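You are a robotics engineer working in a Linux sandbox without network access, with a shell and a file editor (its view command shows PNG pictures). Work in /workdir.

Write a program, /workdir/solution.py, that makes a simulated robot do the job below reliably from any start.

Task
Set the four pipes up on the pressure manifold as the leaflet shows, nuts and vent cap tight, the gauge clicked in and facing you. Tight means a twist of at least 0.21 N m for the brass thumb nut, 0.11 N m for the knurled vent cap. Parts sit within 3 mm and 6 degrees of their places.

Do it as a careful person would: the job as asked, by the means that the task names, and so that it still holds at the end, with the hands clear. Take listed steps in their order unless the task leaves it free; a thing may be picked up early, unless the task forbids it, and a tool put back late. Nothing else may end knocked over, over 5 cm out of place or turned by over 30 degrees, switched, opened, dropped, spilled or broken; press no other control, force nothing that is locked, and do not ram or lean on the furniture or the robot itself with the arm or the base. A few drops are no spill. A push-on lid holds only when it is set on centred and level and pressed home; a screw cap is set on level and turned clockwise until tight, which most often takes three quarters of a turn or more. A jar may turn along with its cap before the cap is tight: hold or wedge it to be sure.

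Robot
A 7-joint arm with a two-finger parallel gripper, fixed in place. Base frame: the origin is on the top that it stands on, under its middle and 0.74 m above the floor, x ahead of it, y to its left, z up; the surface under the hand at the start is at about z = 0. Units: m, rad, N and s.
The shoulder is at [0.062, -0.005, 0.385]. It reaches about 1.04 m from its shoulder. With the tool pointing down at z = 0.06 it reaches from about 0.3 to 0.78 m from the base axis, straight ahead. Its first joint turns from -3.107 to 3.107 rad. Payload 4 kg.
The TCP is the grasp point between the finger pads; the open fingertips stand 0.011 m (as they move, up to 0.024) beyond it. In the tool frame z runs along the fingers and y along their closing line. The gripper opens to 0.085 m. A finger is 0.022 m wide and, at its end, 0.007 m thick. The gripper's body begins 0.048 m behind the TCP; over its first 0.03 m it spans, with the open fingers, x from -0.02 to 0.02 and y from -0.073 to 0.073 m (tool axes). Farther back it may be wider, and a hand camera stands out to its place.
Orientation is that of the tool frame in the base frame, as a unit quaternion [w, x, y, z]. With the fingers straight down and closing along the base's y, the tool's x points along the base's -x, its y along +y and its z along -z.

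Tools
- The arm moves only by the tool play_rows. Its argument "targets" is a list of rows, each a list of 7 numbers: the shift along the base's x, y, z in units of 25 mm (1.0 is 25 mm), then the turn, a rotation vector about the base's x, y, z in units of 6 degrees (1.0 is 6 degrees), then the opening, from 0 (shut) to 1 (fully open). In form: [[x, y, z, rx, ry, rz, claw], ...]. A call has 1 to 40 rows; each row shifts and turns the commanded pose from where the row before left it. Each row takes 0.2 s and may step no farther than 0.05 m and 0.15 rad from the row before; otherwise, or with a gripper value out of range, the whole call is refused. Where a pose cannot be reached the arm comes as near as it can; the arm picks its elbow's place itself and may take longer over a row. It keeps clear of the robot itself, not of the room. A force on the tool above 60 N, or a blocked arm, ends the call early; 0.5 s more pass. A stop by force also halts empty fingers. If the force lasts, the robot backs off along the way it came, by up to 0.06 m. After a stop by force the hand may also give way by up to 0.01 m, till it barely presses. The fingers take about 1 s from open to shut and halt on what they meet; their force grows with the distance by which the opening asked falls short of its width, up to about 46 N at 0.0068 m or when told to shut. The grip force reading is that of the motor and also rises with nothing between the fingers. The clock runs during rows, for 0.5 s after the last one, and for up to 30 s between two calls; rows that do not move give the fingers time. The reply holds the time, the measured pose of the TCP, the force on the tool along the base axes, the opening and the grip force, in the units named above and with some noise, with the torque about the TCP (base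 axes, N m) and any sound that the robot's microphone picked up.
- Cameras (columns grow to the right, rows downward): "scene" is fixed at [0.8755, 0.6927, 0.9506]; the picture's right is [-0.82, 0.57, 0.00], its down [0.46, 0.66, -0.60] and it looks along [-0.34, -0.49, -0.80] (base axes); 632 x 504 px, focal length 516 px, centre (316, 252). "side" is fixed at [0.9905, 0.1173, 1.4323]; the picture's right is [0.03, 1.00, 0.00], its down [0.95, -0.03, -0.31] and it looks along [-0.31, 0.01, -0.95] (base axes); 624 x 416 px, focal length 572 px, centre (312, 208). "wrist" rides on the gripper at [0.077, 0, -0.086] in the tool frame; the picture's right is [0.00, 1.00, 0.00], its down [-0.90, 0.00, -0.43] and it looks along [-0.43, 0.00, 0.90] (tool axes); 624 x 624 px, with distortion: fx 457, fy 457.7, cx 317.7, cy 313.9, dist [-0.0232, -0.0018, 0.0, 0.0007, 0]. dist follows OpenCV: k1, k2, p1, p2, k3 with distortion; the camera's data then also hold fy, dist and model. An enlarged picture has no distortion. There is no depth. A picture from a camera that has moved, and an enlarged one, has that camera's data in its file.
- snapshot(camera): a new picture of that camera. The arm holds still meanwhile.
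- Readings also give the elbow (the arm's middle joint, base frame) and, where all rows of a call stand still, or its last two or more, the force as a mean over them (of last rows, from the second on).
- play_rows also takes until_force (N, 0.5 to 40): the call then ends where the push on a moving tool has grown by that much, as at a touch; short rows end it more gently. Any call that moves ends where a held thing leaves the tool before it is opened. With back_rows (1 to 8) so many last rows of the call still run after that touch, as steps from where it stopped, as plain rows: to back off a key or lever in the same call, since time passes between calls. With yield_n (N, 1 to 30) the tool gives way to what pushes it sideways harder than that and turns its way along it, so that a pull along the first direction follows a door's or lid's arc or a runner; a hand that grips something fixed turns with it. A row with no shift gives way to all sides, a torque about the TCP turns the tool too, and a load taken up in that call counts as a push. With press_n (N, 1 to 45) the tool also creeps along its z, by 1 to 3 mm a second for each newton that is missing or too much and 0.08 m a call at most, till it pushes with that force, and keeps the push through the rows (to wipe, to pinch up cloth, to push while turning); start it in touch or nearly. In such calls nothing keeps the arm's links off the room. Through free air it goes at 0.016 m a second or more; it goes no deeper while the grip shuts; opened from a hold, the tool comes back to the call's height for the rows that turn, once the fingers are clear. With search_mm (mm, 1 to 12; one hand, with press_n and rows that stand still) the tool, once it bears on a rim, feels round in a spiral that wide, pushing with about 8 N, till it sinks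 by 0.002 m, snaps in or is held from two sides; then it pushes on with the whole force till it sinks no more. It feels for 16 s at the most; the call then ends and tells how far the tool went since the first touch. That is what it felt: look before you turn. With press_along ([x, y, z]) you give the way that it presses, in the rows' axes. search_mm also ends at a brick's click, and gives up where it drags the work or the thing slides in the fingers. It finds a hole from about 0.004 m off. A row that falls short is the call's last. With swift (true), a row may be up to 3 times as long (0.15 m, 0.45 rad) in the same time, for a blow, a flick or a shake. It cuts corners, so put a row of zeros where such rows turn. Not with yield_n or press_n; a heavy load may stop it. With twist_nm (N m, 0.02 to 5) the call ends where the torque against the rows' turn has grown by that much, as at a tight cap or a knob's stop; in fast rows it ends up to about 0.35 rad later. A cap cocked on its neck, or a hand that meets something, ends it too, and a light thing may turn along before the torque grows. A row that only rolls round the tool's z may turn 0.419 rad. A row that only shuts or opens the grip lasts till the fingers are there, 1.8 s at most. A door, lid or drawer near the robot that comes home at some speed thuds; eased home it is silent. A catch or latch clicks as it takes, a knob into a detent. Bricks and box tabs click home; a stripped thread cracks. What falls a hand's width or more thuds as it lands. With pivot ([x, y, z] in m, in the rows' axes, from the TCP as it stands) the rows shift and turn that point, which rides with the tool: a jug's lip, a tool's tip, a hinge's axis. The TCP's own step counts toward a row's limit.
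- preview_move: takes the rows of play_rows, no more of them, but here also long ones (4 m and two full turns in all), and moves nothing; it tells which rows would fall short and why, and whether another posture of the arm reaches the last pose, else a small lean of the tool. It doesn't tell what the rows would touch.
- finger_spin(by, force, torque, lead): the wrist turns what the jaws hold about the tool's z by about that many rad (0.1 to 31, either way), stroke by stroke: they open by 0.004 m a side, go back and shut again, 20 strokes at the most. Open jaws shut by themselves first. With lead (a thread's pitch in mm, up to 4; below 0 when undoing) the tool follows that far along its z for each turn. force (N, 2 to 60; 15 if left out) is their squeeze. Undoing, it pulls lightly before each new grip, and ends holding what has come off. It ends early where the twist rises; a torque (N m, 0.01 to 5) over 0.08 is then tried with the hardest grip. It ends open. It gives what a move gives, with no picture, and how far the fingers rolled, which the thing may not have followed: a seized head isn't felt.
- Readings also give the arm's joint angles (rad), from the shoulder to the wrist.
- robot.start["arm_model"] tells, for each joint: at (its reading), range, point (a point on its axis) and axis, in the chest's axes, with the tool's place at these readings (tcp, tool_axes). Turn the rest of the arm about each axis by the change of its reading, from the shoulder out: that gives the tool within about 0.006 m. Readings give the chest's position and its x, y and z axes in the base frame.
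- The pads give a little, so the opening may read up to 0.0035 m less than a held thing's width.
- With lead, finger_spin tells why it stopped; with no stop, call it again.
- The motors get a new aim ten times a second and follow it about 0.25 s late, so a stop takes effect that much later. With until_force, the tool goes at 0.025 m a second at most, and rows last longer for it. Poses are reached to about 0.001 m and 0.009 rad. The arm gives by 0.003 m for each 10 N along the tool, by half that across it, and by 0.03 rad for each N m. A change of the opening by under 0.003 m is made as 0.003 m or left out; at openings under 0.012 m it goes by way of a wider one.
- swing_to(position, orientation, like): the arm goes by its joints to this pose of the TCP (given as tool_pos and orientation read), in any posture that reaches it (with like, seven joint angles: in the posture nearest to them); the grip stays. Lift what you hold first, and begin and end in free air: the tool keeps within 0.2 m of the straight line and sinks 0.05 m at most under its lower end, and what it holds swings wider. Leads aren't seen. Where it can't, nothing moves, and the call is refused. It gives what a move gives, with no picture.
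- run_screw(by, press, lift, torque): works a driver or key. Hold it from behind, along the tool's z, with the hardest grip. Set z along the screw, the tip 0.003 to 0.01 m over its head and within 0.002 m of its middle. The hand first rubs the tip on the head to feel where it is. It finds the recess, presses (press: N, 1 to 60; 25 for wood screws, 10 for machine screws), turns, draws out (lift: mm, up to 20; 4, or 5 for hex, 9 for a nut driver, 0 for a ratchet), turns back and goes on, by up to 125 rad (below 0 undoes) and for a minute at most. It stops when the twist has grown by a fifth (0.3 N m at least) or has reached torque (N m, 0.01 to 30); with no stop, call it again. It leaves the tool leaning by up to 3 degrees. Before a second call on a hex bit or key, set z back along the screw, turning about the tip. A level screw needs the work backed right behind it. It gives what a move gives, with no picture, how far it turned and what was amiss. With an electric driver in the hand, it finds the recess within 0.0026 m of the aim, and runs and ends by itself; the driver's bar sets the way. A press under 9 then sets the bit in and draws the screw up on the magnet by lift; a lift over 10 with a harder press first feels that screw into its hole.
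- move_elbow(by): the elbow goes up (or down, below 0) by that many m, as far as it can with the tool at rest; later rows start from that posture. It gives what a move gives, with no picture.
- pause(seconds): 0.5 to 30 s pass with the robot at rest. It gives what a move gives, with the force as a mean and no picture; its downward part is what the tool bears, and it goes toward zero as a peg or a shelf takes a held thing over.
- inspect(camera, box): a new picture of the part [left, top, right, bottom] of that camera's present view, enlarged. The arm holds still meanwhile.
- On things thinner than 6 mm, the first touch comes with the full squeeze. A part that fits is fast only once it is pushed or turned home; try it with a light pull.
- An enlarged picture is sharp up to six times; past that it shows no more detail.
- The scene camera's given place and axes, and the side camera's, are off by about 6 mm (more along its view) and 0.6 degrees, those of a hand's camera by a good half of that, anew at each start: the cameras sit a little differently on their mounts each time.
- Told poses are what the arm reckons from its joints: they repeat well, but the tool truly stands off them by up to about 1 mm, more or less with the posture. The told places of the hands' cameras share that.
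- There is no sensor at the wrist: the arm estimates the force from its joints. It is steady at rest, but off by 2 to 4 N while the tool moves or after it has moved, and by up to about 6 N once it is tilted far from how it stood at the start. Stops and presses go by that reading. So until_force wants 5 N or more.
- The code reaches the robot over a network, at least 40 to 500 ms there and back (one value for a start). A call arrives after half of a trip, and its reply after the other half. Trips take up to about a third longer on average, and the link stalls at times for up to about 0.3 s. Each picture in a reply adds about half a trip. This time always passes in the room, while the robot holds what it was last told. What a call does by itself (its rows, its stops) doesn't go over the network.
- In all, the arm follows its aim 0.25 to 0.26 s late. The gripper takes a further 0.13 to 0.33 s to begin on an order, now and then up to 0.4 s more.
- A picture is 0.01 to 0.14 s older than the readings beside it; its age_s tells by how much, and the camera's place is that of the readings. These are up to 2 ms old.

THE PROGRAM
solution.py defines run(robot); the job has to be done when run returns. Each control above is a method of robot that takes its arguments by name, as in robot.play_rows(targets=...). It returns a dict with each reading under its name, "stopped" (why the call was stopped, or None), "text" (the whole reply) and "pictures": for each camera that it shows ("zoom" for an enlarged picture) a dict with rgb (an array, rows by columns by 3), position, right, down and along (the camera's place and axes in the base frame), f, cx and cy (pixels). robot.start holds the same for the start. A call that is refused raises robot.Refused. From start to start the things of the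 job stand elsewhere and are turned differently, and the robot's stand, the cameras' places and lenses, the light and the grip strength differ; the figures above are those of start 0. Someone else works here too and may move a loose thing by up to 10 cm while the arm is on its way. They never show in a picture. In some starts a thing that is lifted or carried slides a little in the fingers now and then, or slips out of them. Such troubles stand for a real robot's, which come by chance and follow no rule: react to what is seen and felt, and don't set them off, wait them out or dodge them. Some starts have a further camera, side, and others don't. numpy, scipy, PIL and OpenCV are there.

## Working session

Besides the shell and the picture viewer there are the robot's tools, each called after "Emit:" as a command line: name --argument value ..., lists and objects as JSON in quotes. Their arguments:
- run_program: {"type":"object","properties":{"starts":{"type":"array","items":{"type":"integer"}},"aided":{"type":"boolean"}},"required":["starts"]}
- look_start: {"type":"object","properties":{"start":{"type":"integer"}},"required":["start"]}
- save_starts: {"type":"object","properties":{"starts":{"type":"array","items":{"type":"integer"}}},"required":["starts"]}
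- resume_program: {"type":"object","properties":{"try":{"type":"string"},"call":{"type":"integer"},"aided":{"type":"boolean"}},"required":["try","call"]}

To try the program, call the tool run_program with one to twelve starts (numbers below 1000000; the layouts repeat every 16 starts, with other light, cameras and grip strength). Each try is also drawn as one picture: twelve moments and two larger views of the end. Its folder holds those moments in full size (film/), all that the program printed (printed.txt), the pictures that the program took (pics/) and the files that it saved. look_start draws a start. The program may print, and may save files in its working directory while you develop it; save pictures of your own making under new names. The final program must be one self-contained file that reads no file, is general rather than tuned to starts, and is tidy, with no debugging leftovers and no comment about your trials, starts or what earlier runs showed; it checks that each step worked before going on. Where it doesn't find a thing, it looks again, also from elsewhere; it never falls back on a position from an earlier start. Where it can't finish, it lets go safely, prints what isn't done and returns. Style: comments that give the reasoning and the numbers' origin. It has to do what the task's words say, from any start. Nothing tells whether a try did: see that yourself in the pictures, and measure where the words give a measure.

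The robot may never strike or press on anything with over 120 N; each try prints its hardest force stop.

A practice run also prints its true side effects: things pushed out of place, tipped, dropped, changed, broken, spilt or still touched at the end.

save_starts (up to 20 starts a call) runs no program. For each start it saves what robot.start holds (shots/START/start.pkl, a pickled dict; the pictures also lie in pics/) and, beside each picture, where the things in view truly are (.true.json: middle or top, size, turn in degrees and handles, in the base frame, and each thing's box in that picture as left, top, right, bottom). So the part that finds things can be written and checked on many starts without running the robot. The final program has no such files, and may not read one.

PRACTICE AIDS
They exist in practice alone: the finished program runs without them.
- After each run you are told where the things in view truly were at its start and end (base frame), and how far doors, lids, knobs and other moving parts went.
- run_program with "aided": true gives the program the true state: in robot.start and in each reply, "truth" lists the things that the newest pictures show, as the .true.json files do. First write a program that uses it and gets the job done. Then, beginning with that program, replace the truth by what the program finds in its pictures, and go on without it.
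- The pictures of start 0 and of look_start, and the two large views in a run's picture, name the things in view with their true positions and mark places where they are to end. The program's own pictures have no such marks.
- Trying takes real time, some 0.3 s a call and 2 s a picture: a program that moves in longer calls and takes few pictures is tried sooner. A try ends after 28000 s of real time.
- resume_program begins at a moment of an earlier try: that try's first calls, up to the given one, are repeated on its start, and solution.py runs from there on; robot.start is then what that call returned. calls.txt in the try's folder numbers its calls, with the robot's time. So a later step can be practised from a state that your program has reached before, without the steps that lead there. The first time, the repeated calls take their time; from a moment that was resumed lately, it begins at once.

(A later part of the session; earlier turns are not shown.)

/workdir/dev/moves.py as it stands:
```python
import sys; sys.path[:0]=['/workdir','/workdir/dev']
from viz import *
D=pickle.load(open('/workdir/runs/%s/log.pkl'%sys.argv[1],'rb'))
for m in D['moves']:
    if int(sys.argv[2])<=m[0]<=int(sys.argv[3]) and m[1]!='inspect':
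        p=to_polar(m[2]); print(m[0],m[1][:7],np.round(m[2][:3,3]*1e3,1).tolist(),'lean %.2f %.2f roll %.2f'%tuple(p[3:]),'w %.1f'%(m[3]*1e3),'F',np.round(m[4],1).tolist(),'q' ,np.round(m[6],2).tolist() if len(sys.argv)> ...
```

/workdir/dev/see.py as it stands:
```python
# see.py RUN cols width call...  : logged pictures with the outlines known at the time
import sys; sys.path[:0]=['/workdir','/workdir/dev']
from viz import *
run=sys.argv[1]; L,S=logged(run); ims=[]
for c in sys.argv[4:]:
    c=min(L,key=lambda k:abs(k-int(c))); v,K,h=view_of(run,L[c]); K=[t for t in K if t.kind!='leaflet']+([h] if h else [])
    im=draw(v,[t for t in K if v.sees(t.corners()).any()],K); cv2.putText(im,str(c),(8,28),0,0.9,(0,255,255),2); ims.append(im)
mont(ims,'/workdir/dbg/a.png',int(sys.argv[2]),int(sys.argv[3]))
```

Emit:
run_program --starts '[18,19,23,24,27,29,30,31,41,42]' --aided true

```text
start 18: the program ran to its end; ended at 2589 s after 1292 calls; force stops 0; side effects: hm gauge is still touched; picture: runs/041_start18/film.png
truly, at the start (base frame, m): pressure manifold middle [0.523, 0.17, 0.077], turned 135.0 degrees; flat gasket middle [0.771, 0.085, 0.022], turned 135.0 degrees; blue test pipe middle [0.848, 0.053, 0.053], turned -16.0 degrees; brass stopper middle [0.722, 0.203, 0.02], turned 117.0 degrees; flat gasket middle [0.721, 0.036, 0.022], turned 135.0 degrees; green test pipe middle [0.947, -0.126, 0.045], turned 154.0 degrees; brass stopper middle [0.774, -0.017, 0.028], turned 135.0 degrees; flat gasket middle [0.672, -0.014, 0.022], turned 135.0 degrees; black test pipe middle [0.646, 0.265, 0.045], turned -41.0 degrees; brass stopper middle [0.747, -0.081, 0.028], turned 48.0 degrees; flat gasket middle [0.622, -0.063, 0.022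], turned 135.0 degrees; yellow test pipe middle [0.752, -0.254, 0.045], turned 140.0 degrees; brass stopper middle [0.85, -0.226, 0.02], turned -167.0 degrees; clamp yoke middle [0.347, 0.359, 0.025], turned -135.0 degrees; brass thumb nut middle [0.514, 0.324, 0.008], turned -20.0 degrees; brass thumb nut middle [0.297, 0.446, 0.017], turned -171.0 degrees
truly, at the end (base frame, m): pressure manifold middle [0.523, 0.17, 0.077], turned 135.0 degrees; flat gasket middle [0.559, 0.1, 0.023], turned 159.0 degrees; blue test pipe middle [0.56, 0.1, 0.07], turned -60.0 degrees; brass stopper middle [0.524, 0.135, 0.122], turned 64.0 degrees; flat gasket middle [0.453, 0.206, 0.023], turned 167.0 degrees; green test pipe middle [0.524, 0.135, 0.07], turned 39.0 degrees; brass stopper middle [0.454, 0.206, 0.122], turned 102.0 degrees; flat gasket middle [0.489, 0.171, 0.023], turned -86.0 degrees; black test pipe middle [0.489, 0.17, 0.07], turned -97.0 degrees; brass stopper middle [0.489, 0.171, 0.122], turned 77.0 degrees; flat gasket middle [0.524, 0.135, 0.023], turned 100.0 degrees; yellow test pipe middle [0.454, 0.206, 0.07], turned -65.0 degrees; brass stopper middle [0.56, 0.1, 0.122], turned 147.0 degrees; clamp yoke middle [0.507, 0.154, 0.134], turned 135.0 degrees; brass thumb nut middle [0.59, 0.07, 0.147], turned -163.0 degrees; brass thumb nut middle [0.423, 0.236, 0.147], turned -173.0 degrees
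[799] left nut: the arm stopped: stopped in row 1: the held thing left the tool; the commanded pose is now the measured one; trying agai
[855] left nut: the arm stopped: stopped in row 1: the held thing left the tool; the commanded pose is now the measured one; trying agai
[1266] gauge: swing_to was refused (it found no way there; nothing moved); trying again.
[1268] gauge: swing_to was refused (it found no way there; nothing moved); trying again.
[1270] gauge: swing_to was refused (it found no way there; nothing moved); trying again.
[1272] gauge: swing_to was refused (it found no way there; nothing moved); trying again.
[1274] gauge: swing_to was refused (it found no way there; nothing moved); trying again.
[1276] GIVING UP swing_to was refused (it found no way there; nothing moved)

start 19: the program ran to its end; ended at 1190 s after 637 calls; force stops 0; side effects: none; picture: runs/041_start19/film.png
truly, at the start (base frame, m): pressure manifold middle [0.53, 0.113, 0.077], turned 137.0 degrees; flat gasket middle [0.771, 0.014, 0.022], turned 135.0 degrees; blue test pipe middle [0.958, -0.115, 0.045], turned -52.0 degrees; brass stopper middle [0.695, -0.356, 0.02], turned -4.0 degrees; flat gasket middle [0.721, -0.035, 0.022], turned 135.0 degrees; green test pipe middle [0.932, -0.169, 0.045], turned -9.0 degrees; brass stopper middle [0.774, -0.088, 0.028], turned 135.0 degrees; flat gasket middle [0.672, -0.085, 0.022], turned 135.0 degrees; black test pipe middle [0.721, 0.089, 0.045], turned -149.0 degrees; brass stopper middle [0.725, -0.138, 0.028], turned 135.0 degrees; flat gasket middle [0.622, -0.134, 0.022], turned 135.0 degrees; yellow test pipe middle [0.797, -0.343, 0.045], turned -37.0 degrees; brass stopper middle [0.623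, 0.151, 0.02], turned 46.0 degrees; clamp yoke middle [0.358, 0.288, 0.025], turned -133.0 degrees; brass thumb nut middle [0.375, 0.482, 0.012], turned 68.0 degrees; brass thumb nut middle [0.3, 0.398, 0.016], turned 175.0 degrees
truly, at the end (base frame, m): pressure manifold middle [0.53, 0.113, 0.077], turned 137.0 degrees; flat gasket middle [0.568, 0.045, 0.023], turned 179.0 degrees; blue test pipe middle [0.567, 0.044, 0.07], turned -148.0 degrees; brass stopper middle [0.695, -0.356, 0.02], turned -4.0 degrees; flat gasket middle [0.459, 0.147, 0.023], turned -174.0 degrees; green test pipe middle [0.531, 0.079, 0.07], turned -112.0 degrees; brass stopper middle [0.775, -0.089, 0.028], turned 135.0 degrees; flat gasket middle [0.495, 0.113, 0.023], turned -96.0 degrees; black test pipe middle [0.495, 0.113, 0.07], turned 173.0 degrees; brass stopper middle [0.726, -0.139, 0.028], turned 135.0 degrees; flat gasket middle [0.532, 0.079, 0.023], turned 119.0 degrees; yellow test pipe middle [0.582, 0.211, 0.045], turned -61.0 degrees; brass stopper middle [0.623, 0.151, 0.02], turned 46.0 degrees; clamp yoke middle [0.358, 0.288, 0.025], turned -133.0 degrees; brass thumb nut middle [0.375, 0.482, 0.012], turned 68.0 degrees; brass thumb nut middle [0.3, 0.398, 0.016], turned 175.0 degrees
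[565] yellow pipe on port 4: the yellow pipe met something on its way down; trying again.
[577] yellow pipe on port 4: the yellow pipe met something on its way down; trying again.
[590] yellow pipe on port 4: the yellow pipe met something on its way down; trying again.
[603] yellow pipe on port 4: the yellow pipe met something on its way down; trying again.
[613] yellow pipe on port 4: the yellow pipe met something on its way down; trying again.
[626] GIVING UP the yellow pipe met something on its way down

start 23: the program ran to its end; ended at 2198 s after 1220 calls; force stops 0; side effects: none; picture: runs/041_start23/film.png
truly, at the start (base frame, m): pressure manifold middle [0.49, 0.05, 0.077], turned 90.0 degrees; flat gasket middle [0.605, -0.185, 0.022], turned 90.0 degrees; blue test pipe middle [0.674, -0.368, 0.045], turned -54.0 degrees; brass stopper middle [0.5, -0.406, 0.019], turned 178.0 degrees; flat gasket middle [0.535, -0.185, 0.022], turned 90.0 degrees; green test pipe middle [0.509, -0.12, 0.045], turned -107.0 degrees; brass stopper middle [0.535, -0.26, 0.028], turned 90.0 degrees; flat gasket middle [0.465, -0.185, 0.022], turned 90.0 degrees; black test pipe middle [0.642, 0.084, 0.045], turned 120.0 degrees; brass stopper middle [0.463, -0.276, 0.028], turned 169.0 degrees; flat gasket middle [0.395, -0.185, 0.022], turned 90.0 degrees; yellow test pipe middle [0.619, -0.069, 0.045], turned -89.0 degrees; brass stopper middle [0.445, -0.449, 0.02], turned -108.0 degrees; clamp yoke middle [0.528, 0.301, 0.025], turned -176.0 degrees; brass thumb nut middle [0.633, 0.369, 0.016], turned -137.0 degrees; brass thumb nut middle [0.521, 0.364, 0.016], turned -117.0 degrees
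truly, at the end (base frame, m): pressure manifold middle [0.49, 0.05, 0.077], turned 90.0 degrees; flat gasket middle [0.466, 0.025, 0.023], turned 49.0 degrees; blue test pipe middle [0.466, -0.025, 0.07], turned -110.0 degrees; brass stopper middle [0.466, 0.125, 0.122], turned -98.0 degrees; flat gasket middle [0.466, 0.125, 0.023], turned 175.0 degrees; green test pipe middle [0.466, 0.025, 0.07], turned -27.0 degrees; brass stopper middle [0.466, -0.025, 0.122], turned 63.0 degrees; flat gasket middle [0.465, 0.075, 0.023], turned -67.0 degrees; black test pipe middle [0.466, 0.075, 0.07], turned -180.0 degrees; brass stopper middle [0.467, 0.026, 0.122], turned -65.0 degrees; flat gasket middle [0.466, -0.025, 0.023], turned 78.0 degrees; yellow test pipe middle [0.466, 0.125, 0.07], turned -9.0 degrees; brass stopper middle [0.466, 0.076, 0.122], turned 53.0 degrees; clamp yoke middle [0.466, 0.049, 0.134], turned -90.0 degrees; brass thumb nut middle [0.466, -0.068, 0.147], turned 70.0 degrees; brass thumb nut middle [0.466, 0.168, 0.147], turned 155.0 degrees
[1219] DONE

start 24: the program ran to its end; ended at 2100 s after 1141 calls; force stops 0; side effects: none; picture: runs/041_start24/film.png
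truly, at the start (base frame, m): pressure manifold middle [0.505, 0.278, 0.077], turned 88.0 degrees; flat gasket middle [0.605, 0.015, 0.022], turned 90.0 degrees; blue test pipe middle [0.671, -0.011, 0.045], turned 144.0 degrees; brass stopper middle [0.423, -0.267, 0.02], turned -73.0 degrees; flat gasket middle [0.535, 0.015, 0.022], turned 90.0 degrees; green test pipe middle [0.423, -0.156, 0.053], turned -126.0 degrees; brass stopper middle [0.535, -0.06, 0.028], turned 90.0 degrees; flat gasket middle [0.465, 0.015, 0.022], turned 90.0 degrees; black test pipe middle [0.608, -0.168, 0.053], turned -148.0 degrees; brass stopper middle [0.467, -0.095, 0.028], turned 32.0 degrees; flat gasket middle [0.395, 0.015, 0.022], turned 90.0 degrees; yellow test pipe middle [0.678, -0.115, 0.045], turned 27.0 degrees; brass stopper middle [0.552, 0.097, 0.02], turned 91.0 degrees; clamp yoke middle [0.501, 0.495, 0.025], turned -179.0 degrees; brass thumb nut middle [0.66, 0.258, 0.008], turned 56.0 degrees; brass thumb nut middle [0.539, 0.59, 0.016], turned 91.0 degrees
truly, at the end (base frame, m): pressure manifold middle [0.505, 0.278, 0.077], turned 88.0 degrees; flat gasket middle [0.484, 0.355, 0.023], turned -87.0 degrees; blue test pipe middle [0.478, 0.205, 0.07], turned -149.0 degrees; brass stopper middle [0.48, 0.255, 0.122], turned 38.0 degrees; flat gasket middle [0.481, 0.305, 0.023], turned -144.0 degrees; green test pipe middle [0.479, 0.254, 0.07], turned -25.0 degrees; brass stopper middle [0.484, 0.355, 0.122], turned 171.0 degrees; flat gasket middle [0.48, 0.254, 0.023], turned 61.0 degrees; black test pipe middle [0.482, 0.304, 0.07], turned -62.0 degrees; brass stopper middle [0.482, 0.304, 0.122], turned -159.0 degrees; flat gasket middle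 [0.477, 0.204, 0.023], turned 57.0 degrees; yellow test pipe middle [0.484, 0.354, 0.07], turned 102.0 degrees; brass stopper middle [0.478, 0.205, 0.122], turned 78.0 degrees; clamp yoke middle [0.481, 0.279, 0.134], turned -93.0 degrees; brass thumb nut middle [0.476, 0.161, 0.147], turned -31.0 degrees; brass thumb nut middle [0.485, 0.397, 0.147], turned 124.0 degrees
[1140] DONE

start 27: the program ran to its end; ended at 832 s after 542 calls; force stops 0; side effects: hm pipe yellow is still touched; picture: runs/041_start27/film.png
truly, at the start (base frame, m): pressure manifold middle [0.49, 0.15, 0.077], turned 90.0 degrees; flat gasket middle [0.605, -0.085, 0.022], turned 90.0 degrees; blue test pipe middle [0.311, -0.238, 0.045], turned -115.0 degrees; brass stopper middle [0.627, 0.123, 0.02], turned 165.0 degrees; flat gasket middle [0.535, -0.085, 0.022], turned 90.0 degrees; green test pipe middle [0.348, -0.329, 0.045], turned -6.0 degrees; brass stopper middle [0.535, -0.16, 0.028], turned 90.0 degrees; flat gasket middle [0.465, -0.085, 0.022], turned 90.0 degrees; black test pipe middle [0.601, 0.054, 0.045], turned 73.0 degrees; brass stopper middle [0.465, -0.16, 0.028], turned 90.0 degrees; flat gasket middle [0.395, -0.085, 0.022], turned 90.0 degrees; yellow test pipe middle [0.495, -0.321, 0.015], turned 27.0 degrees; brass stopper middle [0.455, -0.382, 0.02], turned 101.0 degrees; clamp yoke middle [0.493, 0.376, 0.025], turned 172.0 degrees; brass thumb nut middle [0.562, 0.526, 0.016], turned -29.0 degrees; brass thumb nut middle [0.545, 0.464, 0.016], turned 82.0 degrees
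truly, at the end (base frame, m): pressure manifold middle [0.49, 0.15, 0.077], turned 90.0 degrees; flat gasket middle [0.466, 0.125, 0.023], turned 118.0 degrees; blue test pipe middle [0.466, 0.075, 0.07], turned -16.0 degrees; brass stopper middle [0.627, 0.123, 0.02], turned 165.0 degrees; flat gasket middle [0.466, 0.225, 0.023], turned -118.0 degrees; green test pipe middle [0.466, 0.125, 0.07], turned 112.0 degrees; brass stopper middle [0.534, -0.163, 0.028], turned 90.0 degrees; flat gasket middle [0.466, 0.175, 0.023], turned -55.0 degrees; black test pipe middle [0.466, 0.175, 0.07], turned 146.0 degrees; brass stopper middle [0.464, -0.164, 0.028], turned 90.0 degrees; flat gasket middle [0.466, 0.075, 0.023], turned 99.0 degrees; yellow test pipe middle [0.597, -0.386, 0.469], turned -116.0 degrees; brass stopper middle [0.455, -0.382, 0.02], turned 101.0 degrees; clamp yoke middle [0.493, 0.376, 0.025], turned 172.0 degrees; brass thumb nut middle [0.562, 0.526, 0.016], turned -29.0 degrees; brass thumb nut middle [0.545, 0.464, 0.016], turned 82.0 degrees
[516] yellow pipe on port 4: swing_to was refused (it found no way there; nothing moved); trying again.
[518] yellow pipe on port 4: swing_to was refused (it found no way there; nothing moved); trying again.
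[520] yellow pipe on port 4: swing_to was refused (it found no way there; nothing moved); trying again.
[522] yellow pipe on port 4: swing_to was refused (it found no way there; nothing moved); trying again.
[524] yellow pipe on port 4: swing_to was refused (it found no way there; nothing moved); trying again.
[526] GIVING UP swing_to was refused (it found no way there; nothing moved)

start 29: the program ran to its end; ended at 2019 s after 1227 calls; force stops 0; side effects: none; picture: runs/041_start29/film.png
truly, at the start (base frame, m): pressure manifold middle [0.506, 0.133, 0.077], turned 92.0 degrees; flat gasket middle [0.605, -0.135, 0.022], turned 90.0 degrees; blue test pipe middle [0.39, -0.219, 0.053], turned -114.0 degrees; brass stopper middle [0.635, -0.185, 0.028], turned 93.0 degrees; flat gasket middle [0.535, -0.135, 0.022], turned 90.0 degrees; green test pipe middle [0.517, -0.407, 0.045], turned -76.0 degrees; brass stopper middle [0.535, -0.21, 0.028], turned 90.0 degrees; flat gasket middle [0.465, -0.135, 0.022], turned 90.0 degrees; black test pipe middle [0.637, 0.084, 0.045], turned -109.0 degrees; brass stopper middle [0.503, -0.265, 0.028], turned 96.0 degrees; flat gasket middle [0.395, -0.135, 0.022], turned 90.0 degrees; yellow test pipe middle [0.353, -0.378, 0.045], turned -140.0 degrees; brass stopper middle [0.598, -0.041, 0.02], turned 97.0 degrees; clamp yoke middle [0.5, 0.345, 0.025], turned 180.0 degrees; brass thumb nut middle [0.48, 0.522, 0.013], turned 6.0 degrees; brass thumb nut middle [0.535, 0.404, 0.016], turned -49.0 degrees
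truly, at the end (base frame, m): pressure manifold middle [0.506, 0.133, 0.077], turned 92.0 degrees; flat gasket middle [0.479, 0.208, 0.023], turned -30.0 degrees; blue test pipe middle [0.485, 0.057, 0.07], turned -19.0 degrees; brass stopper middle [0.483, 0.108, 0.122], turned -167.0 degrees; flat gasket middle [0.48, 0.158, 0.023], turned 157.0 degrees; green test pipe middle [0.483, 0.108, 0.07], turned 45.0 degrees; brass stopper middle [0.479, 0.208, 0.122], turned -166.0 degrees; flat gasket middle [0.483, 0.108, 0.023], turned 100.0 degrees; black test pipe middle [0.48, 0.158, 0.07], turned -46.0 degrees; brass stopper middle [0.481, 0.158, 0.122], turned -178.0 degrees; flat gasket middle [0.484, 0.057, 0.023], turned -66.0 degrees; yellow test pipe middle [0.479, 0.208, 0.07], turned -20.0 degrees; brass stopper middle [0.485, 0.058, 0.122], turned 164.0 degrees; clamp yoke middle [0.482, 0.132, 0.134], turned -88.0 degrees; brass thumb nut middle [0.477, 0.25, 0.147], turned 114.0 degrees; brass thumb nut middle [0.486, 0.014, 0.147], turned 129.0 degrees
[1226] DONE

start 30: the program ran to its end; ended at 2237 s after 1206 calls; force stops 0; side effects: none; picture: runs/041_start30/film.png
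truly, at the start (base frame, m): pressure manifold middle [0.543, -0.219, 0.077], turned -139.0 degrees; flat gasket middle [0.438, -0.417, 0.022], turned 45.0 degrees; blue test pipe middle [0.121, -0.304, 0.045], turned -179.0 degrees; brass stopper middle [0.215, -0.566, 0.02], turned -73.0 degrees; flat gasket middle [0.389, -0.368, 0.022], turned 45.0 degrees; green test pipe middle [0.239, -0.335, 0.053], turned 156.0 degrees; brass stopper middle [0.322, -0.445, 0.028], turned -108.0 degrees; flat gasket middle [0.339, -0.318, 0.022], turned 45.0 degrees; black test pipe middle [0.095, -0.417, 0.045], turned 147.0 degrees; brass stopper middle [0.286, -0.371, 0.028], turned 45.0 degrees; flat gasket middle [0.29, -0.269, 0.022], turned 45.0 degrees; yellow test pipe middle [0.159, -0.519, 0.045], turned 146.0 degrees; brass stopper middle [0.37, -0.578, 0.02], turned -170.0 degrees; clamp yoke middle [0.68, -0.05, 0.025], turned 136.0 degrees; brass thumb nut middle [0.864, 0.025, 0.011], turned 144.0 degrees; brass thumb nut middle [0.734, -0.021, 0.016], turned 69.0 degrees
truly, at the end (base frame, m): pressure manifold middle [0.544, -0.219, 0.077], turned -139.0 degrees; flat gasket middle [0.616, -0.188, 0.023], turned -168.0 degrees; blue test pipe middle [0.616, -0.188, 0.07], turned 136.0 degrees; brass stopper middle [0.541, -0.253, 0.122], turned 29.0 degrees; flat gasket middle [0.578, -0.221, 0.023], turned -156.0 degrees; green test pipe middle [0.579, -0.221, 0.07], turned -119.0 degrees; brass stopper middle [0.579, -0.221, 0.122], turned 47.0 degrees; flat gasket middle [0.503, -0.286, 0.023], turned 31.0 degrees; black test pipe middle [0.541, -0.253, 0.07], turned -104.0 degrees; brass stopper middle [0.503, -0.286, 0.122], turned 118.0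 degrees; flat gasket middle [0.54, -0.253, 0.023], turned 58.0 degrees; yellow test pipe middle [0.502, -0.286, 0.07], turned -114.0 degrees; brass stopper middle [0.616, -0.189, 0.122], turned -99.0 degrees; clamp yoke middle [0.559, -0.237, 0.134], turned -139.0 degrees; brass thumb nut middle [0.648, -0.16, 0.147], turned 173.0 degrees; brass thumb nut middle [0.47, -0.314, 0.147], turned 36.0 degrees
[1205] DONE

start 31: the program ran to its end; ended at 2589 s after 1367 calls; force stops 0; side effects: none; picture: runs/041_start31/film.png
truly, at the start (base frame, m): pressure manifold middle [0.508, 0.245, 0.077], turned 89.0 degrees; flat gasket middle [0.605, 0.015, 0.022], turned 90.0 degrees; blue test pipe middle [0.68, -0.09, 0.045], turned 14.0 degrees; brass stopper middle [0.311, -0.109, 0.02], turned -146.0 degrees; flat gasket middle [0.535, 0.015, 0.022], turned 90.0 degrees; green test pipe middle [0.439, -0.051, 0.053], turned -1.0 degrees; brass stopper middle [0.546, -0.049, 0.028], turned 29.0 degrees; flat gasket middle [0.465, 0.015, 0.022], turned 90.0 degrees; black test pipe middle [0.462, -0.214, 0.045], turned 108.0 degrees; brass stopper middle [0.475, -0.107, 0.028], turned 104.0 degrees; flat gasket middle [0.395, 0.015, 0.022], turned 90.0 degrees; yellow test pipe middle [0.646, -0.211, 0.045], turned -168.0 degrees; brass stopper middle [0.636, 0.115, 0.02], turned -38.0 degrees; clamp yoke middle [0.5, 0.495, 0.025], turned -180.0 degrees; brass thumb nut middle [0.618, 0.298, 0.008], turned 168.0 degrees; brass thumb nut middle [0.539, 0.59, 0.016], turned 90.0 degrees
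truly, at the end (base frame, m): pressure manifold middle [0.508, 0.245, 0.077], turned 89.0 degrees; flat gasket middle [0.483, 0.17, 0.023], turned 102.0 degrees; blue test pipe middle [0.483, 0.17, 0.07], turned 90.0 degrees; brass stopper middle [0.486, 0.321, 0.122], turned -64.0 degrees; flat gasket middle [0.486, 0.321, 0.023], turned -88.0 degrees; green test pipe middle [0.483, 0.22, 0.07], turned 81.0 degrees; brass stopper middle [0.485, 0.271, 0.122], turned 108.0 degrees; flat gasket middle [0.485, 0.27, 0.023], turned -89.0 degrees; black test pipe middle [0.485, 0.27, 0.07], turned -146.0 degrees; brass stopper middle [0.484, 0.22, 0.122], turned 122.0 degrees; flat gasket middle [0.484, 0.221, 0.023], turned 143.0 degrees; yellow test pipe middle [0.486, 0.32, 0.07], turned -73.0 degrees; brass stopper middle [0.482, 0.171, 0.122], turned 9.0 degrees; clamp yoke middle [0.484, 0.245, 0.134], turned -92.0 degrees; brass thumb nut middle [0.481, 0.127, 0.147], turned 62.0 degrees; brass thumb nut middle [0.487, 0.363, 0.147], turned 117.0 degrees
[363] gasket on port 4: the gasket needs a new grip; trying again.
[393] gasket on port 4: the fingers missed the gasket; trying again.
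[425] gasket on port 4: the arm stopped: stopped in row 1: the held thing left the tool; the commanded pose is now the measured one; try
[473] gasket on port 4: the fingers missed the gasket; trying again.
[1366] DONE

start 41: the program ran to its end; ended at 2402 s after 1253 calls; force stops 0; side effects: none; picture: runs/041_start41/film.png
truly, at the start (base frame, m): pressure manifold middle [0.511, -0.025, 0.077], turned 96.0 degrees; flat gasket middle [0.605, -0.285, 0.022], turned 90.0 degrees; blue test pipe middle [0.641, -0.396, 0.053], turned -123.0 degrees; brass stopper middle [0.629, -0.143, 0.02], turned 18.0 degrees; flat gasket middle [0.535, -0.285, 0.022], turned 90.0 degrees; green test pipe middle [0.48, -0.53, 0.045], turned -34.0 degrees; brass stopper middle [0.524, -0.368, 0.028], turned -33.0 degrees; flat gasket middle [0.465, -0.285, 0.022], turned 90.0 degrees; black test pipe middle [0.679, -0.3, 0.045], turned -176.0 degrees; brass stopper middle [0.454, -0.366, 0.028], turned 58.0 degrees; flat gasket middle [0.395, -0.285, 0.022], turned 90.0 degrees; yellow test pipe middle [0.355, -0.543, 0.045], turned 180.0 degrees; brass stopper middle [0.304, -0.392, 0.02], turned 136.0 degrees; clamp yoke middle [0.495, 0.199, 0.025], turned 178.0 degrees; brass thumb nut middle [0.492, 0.36, 0.016], turned -60.0 degrees; brass thumb nut middle [0.53, 0.255, 0.016], turned 51.0 degrees
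truly, at the end (base frame, m): pressure manifold middle [0.511, -0.025, 0.077], turned 96.0 degrees; flat gasket middle [0.479, 0.047, 0.023], turned -81.0 degrees; blue test pipe middle [0.496, -0.102, 0.07], turned 176.0 degrees; brass stopper middle [0.49, -0.053, 0.122], turned -45.0 degrees; flat gasket middle [0.484, -0.002, 0.023], turned -139.0 degrees; green test pipe middle [0.49, -0.052, 0.07], turned -48.0 degrees; brass stopper middle [0.484, -0.002, 0.122], turned -65.0 degrees; flat gasket middle [0.49, -0.053, 0.023], turned -55.0 degrees; black test pipe middle [0.485, -0.003, 0.07], turned 150.0 degrees; brass stopper middle [0.479, 0.046, 0.122], turned 30.0 degrees; flat gasket middle [0.495, -0.102, 0.023], turned 72.0 degrees; yellow test pipe middle [0.479, 0.047, 0.07], turned 176.0 degrees; brass stopper middle [0.496, -0.102, 0.122], turned 142.0 degrees; clamp yoke middle [0.487, -0.027, 0.134], turned 96.0 degrees; brass thumb nut middle [0.5, -0.145, 0.147], turned 160.0 degrees; brass thumb nut middle [0.474, 0.09, 0.147], turned 6.0 degrees
[700] left nut: the nut is no longer where it was; trying again.
[1252] DONE

start 42: the program ran to its end; ended at 2405 s after 1210 calls; force stops 0; side effects: none; picture: runs/041_start42/film.png
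truly, at the start (base frame, m): pressure manifold middle [0.504, 0.065, 0.077], turned 94.0 degrees; flat gasket middle [0.605, -0.185, 0.022], turned 90.0 degrees; blue test pipe middle [0.357, -0.431, 0.045], turned 136.0 degrees; brass stopper middle [0.6, -0.465, 0.02], turned 165.0 degrees; flat gasket middle [0.535, -0.185, 0.022], turned 90.0 degrees; green test pipe middle [0.513, -0.41, 0.045], turned -93.0 degrees; brass stopper middle [0.535, -0.26, 0.028], turned 90.0 degrees; flat gasket middle [0.465, -0.185, 0.022], turned 90.0 degrees; black test pipe middle [0.423, -0.338, 0.053], turned 120.0 degrees; brass stopper middle [0.442, -0.248, 0.028], turned 110.0 degrees; flat gasket middle [0.395, -0.185, 0.022], turned 90.0 degrees; yellow test pipe middle [0.608, -0.057, 0.045], turned 125.0 degrees; brass stopper middle [0.687, -0.329, 0.02], turned 109.0 degrees; clamp yoke middle [0.53, 0.315, 0.025], turned -168.0 degrees; brass thumb nut middle [0.632, 0.033, 0.008], turned -169.0 degrees; brass thumb nut middle [0.549, 0.416, 0.016], turned 102.0 degrees
truly, at the end (base frame, m): pressure manifold middle [0.504, 0.065, 0.077], turned 94.0 degrees; flat gasket middle [0.486, -0.011, 0.023], turned 71.0 degrees; blue test pipe middle [0.486, -0.011, 0.07], turned 125.0 degrees; brass stopper middle [0.486, -0.011, 0.122], turned 152.0 degrees; flat gasket middle [0.479, 0.089, 0.023], turned 32.0 degrees; green test pipe middle [0.482, 0.039, 0.07], turned 20.0 degrees; brass stopper middle [0.476, 0.139, 0.122], turned -155.0 degrees; flat gasket middle [0.476, 0.139, 0.023], turned 180.0 degrees; black test pipe middle [0.479, 0.089, 0.07], turned -122.0 degrees; brass stopper middle [0.48, 0.089, 0.122], turned -146.0 degrees; flat gasket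 middle [0.482, 0.039, 0.023], turned 135.0 degrees; yellow test pipe middle [0.476, 0.139, 0.07], turned -153.0 degrees; brass stopper middle [0.483, 0.04, 0.122], turned -144.0 degrees; clamp yoke middle [0.481, 0.064, 0.134], turned -86.0 degrees; brass thumb nut middle [0.488, -0.054, 0.147], turned 109.0 degrees; brass thumb nut middle [0.473, 0.182, 0.147], turned 89.0 degrees
[1209] DONE
```

```bash
cd /workdir; echo == 27; tail -n 22 runs/041_start27/dev.txt | cut -c1-150 | head -12; python dev/moves.py 041_start27 500 520 q; echo == 18;  grep -A8 "== vent cap" runs/041_start18/dev.txt | cut -c1-150; python dev/moves.py 041_start18 1252 1268 q; grep -c UNWOUND runs/04[1]_start*/dev.txt runs/038_start*/dev.txt | tr '\n' ' '
```

```text
== 27
[484 743s]   in hand black pipe w 31.6 moved [0.1, 0.3, -1.2] [0.2, -0.5, 0.0] sup 0.75
[485 743s]   track manifold [-0.3, -0.4] -0.13 sup 0.50
[491 753s]   STOP row 12: force F [-0.5, -1.9, 2.3]
[494 756s]   confirm black pipe aside 0.6 over 0.5 turned 0.2 sup 0.81 err [0.5, 0.0, -0.0] tilt 0
[494 756s] == black pipe on port 3 (real 935 cpu 77 rss 337)
[503 768s] examined yellow pipe [495.9, -325.3, 15.2] tilt 90.2 err [-0.1, -0.3, 0.2] tilt 90
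[503 768s]   plan yellow pipe lean 45 gap 7.0 > lean 45 station [608.0, 44.0, 0.0] tilt 0
[515 790s]   in hand yellow pipe w 30.8 moved [0.1, 0.3, -0.0] [0.2, 0.2, -0.2] sup 0.98
[516 797s] >> yellow pipe on port 4: swing_to was refused (it found no way there; nothing moved); trying again.
[516 797s] RECOVER held yellow pipe w 30.8 tool [575.0, -363.0, 439.0]
[518 801s] >> yellow pipe on port 4: swing_to was refused (it found no way there; nothing moved); trying again.
[518 801s] RECOVER held yellow pipe w 30.8 tool [575.0, -363.0, 440.0]
500 play_ro [479.9, -348.2, 154.5] lean 0.02 0.00 roll -1.41 w 85.1 F [0.2, 0.7, 1.7] q [-0.38, 0.88, 0.58, 1.48, -0.56, 0.95, -0.98] n 20
501 move_el [480.3, -348.3, 155.0] lean 0.02 0.00 roll -1.41 w 85.1 F [0.4, -0.7, 1.4] q [-0.52, 0.83, 0.31, 1.47, -0.31, 0.88, -1.16] 0.3 n 0
504 preview [480.3, -348.3, 155.0] lean 0.02 0.00 roll -1.41 w 85.1 F [0.4, -0.7, 1.4] q [-0.52, 0.83, 0.31, 1.47, -0.31, 0.88, -1.16] n 19
505 play_ro [481.6, -296.9, 135.2] lean -0.36 -0.70 roll -0.48 w 46.5 F [0.5, -0.4, 1.2] q [0.2, 0.97, 0.73, 2.25, -0.09, -0.44, -0.88] n 18
506 move_el [481.7, -297.3, 135.5] lean -0.36 -0.70 roll -0.48 w 46.5 F [0.5, 0.9, 0.1] q [-0.18, 0.84, 0.18, 2.23, -0.74, -0.64, -0.08] 0.3 n 0
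507 play_ro [480.8, -297.6, 66.6] lean -0.35 -0.71 roll -0.48 w 46.5 F [-0.4, 1.6, 3.6] q [-0.23, 1.04, 0.12, 2.2, -0.64, -0.79, -0.22] 12 n 3
509 play_ro [479.0, -296.3, 56.1] lean -0.35 -0.70 roll -0.48 w 46.5 F [1.3, 0.9, 1.6] q [-0.23, 1.07, 0.12, 2.19, -0.64, -0.81, -0.24] n 1
510 play_ro [479.6, -297.1, 57.1] lean -0.35 -0.70 roll -0.48 w 46.5 F [-0.1, 2.0, 0.4] q [-0.23, 1.06, 0.12, 2.19, -0.64, -0.79, -0.23] n 3
511 play_ro [479.5, -296.9, 56.9] lean -0.35 -0.70 roll -0.48 w 46.5 F [-0.1, 1.9, 0.1] q [-0.23, 1.06, 0.12, 2.19, -0.64, -0.79, -0.23] n 3
512 play_ro [479.8, -296.7, 27.3] lean -0.35 -0.70 roll -0.48 w 46.5 F [0.5, -0.4, 3.1] q [-0.25, 1.15, 0.09, 2.15, -0.63, -0.84, -0.25] 12 n 10
513 play_ro [479.6, -296.6, 27.2] lean -0.35 -0.70 roll -0.48 w 30.8 F [0.4, -0.4, 3.6] q [-0.25, 1.15, 0.09, 2.15, -0.63, -0.84, -0.25] n 1
514 play_ro [479.7, -296.7, 57.3] lean -0.35 -0.70 roll -0.48 w 30.8 F [0.2, 0.1, 0.2] q [-0.24, 1.06, 0.11, 2.19, -0.64, -0.8, -0.22] n 5
516 play_ro [574.6, -362.7, 438.9] lean -0.00 -0.79 roll -0.48 w 30.8 F [0.2, -0.5, -0.1] q [-0.88, 0.32, -0.36, 1.69, -2.78, -0.38, 2.35] n 30
517 play_ro [573.8, -363.2, 479.4] lean 0.00 -0.79 roll -0.48 w 30.8 F [0.6, 0.7, 1.5] q [-1.01, 0.31, -0.53, 1.6, -2.74, -0.51, 2.34] 40 n 5
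518 play_ro [575.2, -362.8, 440.0] lean -0.00 -0.79 roll -0.48 w 30.8 F [1.1, -0.3, 3.1] q [-0.96, 0.34, -0.48, 1.68, -2.66, -0.4, 2.25] n 5
519 play_ro [574.9, -363.0, 480.5] lean -0.00 -0.79 roll -0.48 w 30.8 F [2.5, 1.5, -1.5] q [-1.03, 0.32, -0.56, 1.59, -2.72, -0.52, 2.32] 40 n 5
520 play_ro [575.3, -363.0, 440.0] lean 0.00 -0.79 roll -0.48 w 30.8 F [0.7, -0.7, 0.5] q [-0.99, 0.34, -0.5, 1.69, -2.64, -0.39, 2.23] n 5
== 18
[1246 2497s] == vent cap (real 4538 cpu 112 rss 337)
[1254 2511s] examined gauge [321.6, 582.2, 15.5] tilt 84.2 
[1254 2511s]   plan gauge lean 42 gap 7.0 > lean 45 station [208.0, 357.0, 12.0] tilt 0
[1265 2539s]   in hand gauge w 48.0 moved [-0.1, 0.1, 0.5] [-0.1, 0.5, 0.1] sup 0.76
[1266 2546s] >> gauge: swing_to was refused (it found no way there; nothing moved); trying again.
[1266 2546s] RECOVER held gauge w 48.0 tool [304.0, 580.0, 451.0]
[1268 2552s] >> gauge: swing_to was refused (it found no way there; nothing moved); trying again.
[1268 2552s] RECOVER held gauge w 48.0 tool [303.0, 581.0, 440.0]
[1270 2557s] >> gauge: swing_to was refused (it found no way there; nothing moved); trying again.
1252 play_ro [352.9, 582.5, 154.3] lean 0.00 0.01 roll -1.10 w 85.2 F [-0.3, -0.5, 0.7] q [1.2, 1.06, 0.26, 0.94, -0.25, 1.18, -0.97] n 20
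1255 preview [352.9, 582.5, 154.3] lean 0.00 0.01 roll -1.10 w 85.2 F [-0.3, -0.5, 0.7] q [1.2, 1.06, 0.26, 0.94, -0.25, 1.18, -0.97] n 20
1256 play_ro [299.1, 570.3, 150.3] lean -0.30 -0.68 roll 0.06 w 62.4 F [0.5, 0.7, -0.1] q [1.81, 0.94, 0.67, 1.92, 0.18, -0.17, -0.49] n 19
1257 move_el [299.1, 570.7, 150.0] lean -0.31 -0.67 roll 0.05 w 62.4 F [-0.4, -0.1, -0.5] q [1.44, 0.84, 0.11, 1.9, -1.03, -0.4, 0.94] 0.3 n 0
1258 play_ro [299.7, 571.1, 71.7] lean -0.30 -0.67 roll 0.05 w 62.4 F [-0.7, 0.7, -0.5] q [1.37, 1.02, 0.0, 1.87, -0.84, -0.55, 0.75] 12 n 3
1260 play_ro [299.3, 570.4, 61.0] lean -0.30 -0.67 roll 0.05 w 62.4 F [-0.4, 0.2, -0.2] q [1.37, 1.04, -0.0, 1.86, -0.82, -0.56, 0.74] n 1
1261 play_ro [307.4, 567.4, 33.8] lean -0.29 -0.68 roll 0.07 w 62.4 F [-0.7, 0.2, 0.5] q [1.33, 1.11, -0.03, 1.84, -0.76, -0.61, 0.7] 12 n 10
1262 play_ro [306.8, 566.2, 33.1] lean -0.30 -0.67 roll 0.07 w 62.4 F [-0.8, 0.3, 0.1] q [1.33, 1.11, -0.03, 1.84, -0.77, -0.6, 0.71] n 3
1263 play_ro [306.7, 566.2, 33.2] lean -0.30 -0.67 roll 0.07 w 48.0 F [-0.9, 0.3, 0.2] q [1.33, 1.11, -0.03, 1.84, -0.78, -0.6, 0.71] n 1
1264 play_ro [298.5, 570.3, 61.1] lean -0.31 -0.67 roll 0.05 w 48.0 F [-0.7, -0.5, -1.4] q [1.37, 1.04, 0.0, 1.86, -0.84, -0.55, 0.75] n 5
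1266 play_ro [303.5, 579.7, 450.6] lean -0.00 -0.79 roll 0.06 w 48.0 F [0.0, -0.8, -1.4] q [0.71, 0.35, -0.63, 1.66, -2.56, -0.45, 2.71] n 29
1267 play_ro [303.3, 579.6, 490.2] lean -0.00 -0.79 roll 0.05 w 48.0 F [-0.3, 0.7, -2.3] q [0.57, 0.37, -0.85, 1.57, -2.5, -0.6, 2.69] 40 n 5
1268 play_ro [303.0, 581.1, 440.0] lean -0.00 -0.79 roll 0.05 w 48.0 F [0.3, 0.0, -1.7] q [0.64, 0.39, -0.75, 1.68, -2.39, -0.46, 2.57] n 6
runs/041_start18/dev.txt:0 runs/041_start19/dev.txt:0 runs/041_start23/dev.txt:0 runs/041_start24/dev.txt:0 runs/041_start27/dev.txt:0 runs/041_start29/dev.txt:0 runs/041_start30/dev.txt:1 runs/041_start31/dev.txt:0 runs/041_start41/dev.txt:0 runs/041_start42/dev.txt:0 runs/038_start0/dev.txt:1 runs/038_start1/dev.txt:0 runs/038_start10/dev.txt:0 runs/038_start12/dev.txt:0 runs/038_start4/dev.txt:0 runs/038_start5/dev.txt:1 runs/038_start6/dev.txt:0 runs/038_start9/dev.txt:0 
```

```bash
cd /workdir; awk '/== black/{f=1} f' runs/041_start19/dev.txt | cut -c1-170 | head -30; grep -E "hanging|== gasket" runs/041_start19/dev.txt | tail -5 | cut -c1-150; python dev/moves.py 041_start19 553 566; python dev/see.py 041_start19 4 400 552 558 559 570 571 583 584 596
```

```text
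[538 922s] == black pipe on port 3 (real 1052 cpu 73 rss 337)
[547 935s] examined yellow pipe [797.0, -343.3, 44.7] tilt 0.1 err [-0.0, -0.3, -0.3] tilt 0
[547 935s]   plan yellow pipe lean 30 gap 7.0 > lean 30 goal
[556 949s]   in hand yellow pipe w 31.5 moved [-9.2, -0.1, -4.2] [-0.0, -13.0, -0.0] sup 0.85
[561 966s]   in hand yellow pipe w 31.5 moved [0.9, 0.6, -1.0] [0.1, -0.6, 0.1] sup 0.88
[562 966s]   track manifold [0.7, 0.3] 0.03 sup 0.51
[564 970s]   STOP row 6: force F [2.7, 3.3, 0.0]
[565 987s] >> yellow pipe on port 4: the yellow pipe met something on its way down; trying again.
[565 987s] RECOVER held yellow pipe w 31.5 tool [462.0, 144.0, 122.0]
[570 997s]   in hand yellow pipe w 31.5 moved [-0.2, 0.0, -0.1] [0.0, -0.3, 0.0] sup 0.89
[571 997s]   track manifold [0.0, -0.1] 0.05 sup 0.55
[576 1004s]   STOP row 5: force F [1.7, 3.0, 0.0]
[577 1022s] >> yellow pipe on port 4: the yellow pipe met something on its way down; trying again.
[577 1022s] RECOVER held yellow pipe w 31.5 tool [462.0, 143.0, 122.0]
[582 1031s]   in hand yellow pipe w 31.5 moved [0.3, 0.3, -0.3] [0.1, -0.9, 0.1] sup 0.91
[583 1031s]   track manifold [0.0, 0.2] 0.04 sup 0.55
[589 1041s]   STOP row 5: force F [1.1, 2.4, 0.2]
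[590 1058s] >> yellow pipe on port 4: the yellow pipe met something on its way down; trying again.
[590 1058s] RECOVER held yellow pipe w 31.5 tool [461.0, 143.0, 121.0]
[595 1068s]   in hand yellow pipe w 31.5 moved [-0.2, -0.2, -0.2] [-0.0, 0.3, -0.0] sup 0.89
[596 1068s]   track manifold [0.1, -0.4] 0.02 sup 0.54
[602 1078s]   STOP row 5: force F [2.0, 3.0, 0.7]
[603 1095s] >> yellow pipe on port 4: the yellow pipe met something on its way down; trying again.
[603 1095s] RECOVER held yellow pipe w 31.5 tool [461.0, 143.0, 122.0]
[608 1105s]   in hand yellow pipe w 31.2 moved [0.0, -0.2, -0.2] [-0.0, -0.5, -0.0] sup 0.89
[609 1105s]   track manifold [-0.0, 0.0] 0.04 sup 0.53
[612 1110s]   STOP row 5: force F [2.4, 2.5, -0.5]
[613 1128s] >> yellow pipe on port 4: the yellow pipe met something on its way down; trying again.
[613 1128s] RECOVER held yellow pipe w 31.2 tool [462.0, 143.0, 122.0]
[618 1137s]   in hand yellow pipe w 31.2 moved [0.3, 0.1, -0.4] [0.0, 0.1, 0.0] sup 0.92
[312 537s]   hanging [0.7, 12.9] tilt 18.8 err [0.3, 0.2, -1.0] tilt 19
[324 558s]   hanging [0.1, 0.4] tilt 0.3 err [-0.1, -0.0, -0.4] tilt 0
[324 558s] == gasket on port 3 (real 685 cpu 59 rss 337)
[376 652s]   hanging [0.5, 0.1] tilt 1.7 err [0.1, 0.1, -0.8] tilt 0
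[376 652s] == gasket on port 4 (real 792 cpu 63 rss 337)
553 play_ro [792.1, -340.8, 80.8] lean -0.02 -0.52 roll -0.05 w 46.5 F [1.0, -0.4, -0.1] q  12 n 10
554 play_ro [792.1, -340.8, 81.1] lean -0.02 -0.52 roll -0.05 w 31.5 F [0.9, -0.5, 0.1] q  n 1
555 play_ro [791.6, -340.2, 111.4] lean -0.02 -0.52 roll -0.05 w 31.5 F [1.7, -1.1, -2.9] q  n 5
557 preview [791.6, -340.2, 111.4] lean -0.02 -0.52 roll -0.05 w 31.5 F [1.7, -1.1, -2.9] q  n 19
558 play_ro [460.4, 143.6, 223.4] lean 0.67 0.35 roll 2.05 w 31.5 F [2.6, 2.3, -0.7] q  n 36
559 move_el [460.9, 144.3, 223.4] lean 0.66 0.35 roll 2.05 w 31.5 F [1.5, 1.9, -1.7] q  0.3 n 0
560 play_ro [460.9, 144.3, 135.2] lean 0.67 0.34 roll 2.04 w 31.5 F [3.6, 1.1, -0.3] q  12 n 3
563 play_ro [461.4, 143.9, 125.5] lean 0.68 0.34 roll 2.04 w 31.5 F [1.0, 2.9, 0.0] q  n 1
564 play_ro [462.2, 143.9, 121.8] lean 0.68 0.34 roll 2.04 w 31.5 F [2.7, 3.3, 0.0] q  7 n 12
565 play_ro [461.8, 143.7, 121.8] lean 0.68 0.35 roll 2.06 w 31.5 F [2.1, 4.0, 6.4] q  10 4 [0, 0, -1] n 3
566 play_ro [461.4, 142.1, 158.6] lean 0.67 0.34 roll 2.05 w 31.5 F [3.2, 3.2, -2.0] q  40 n 5
```

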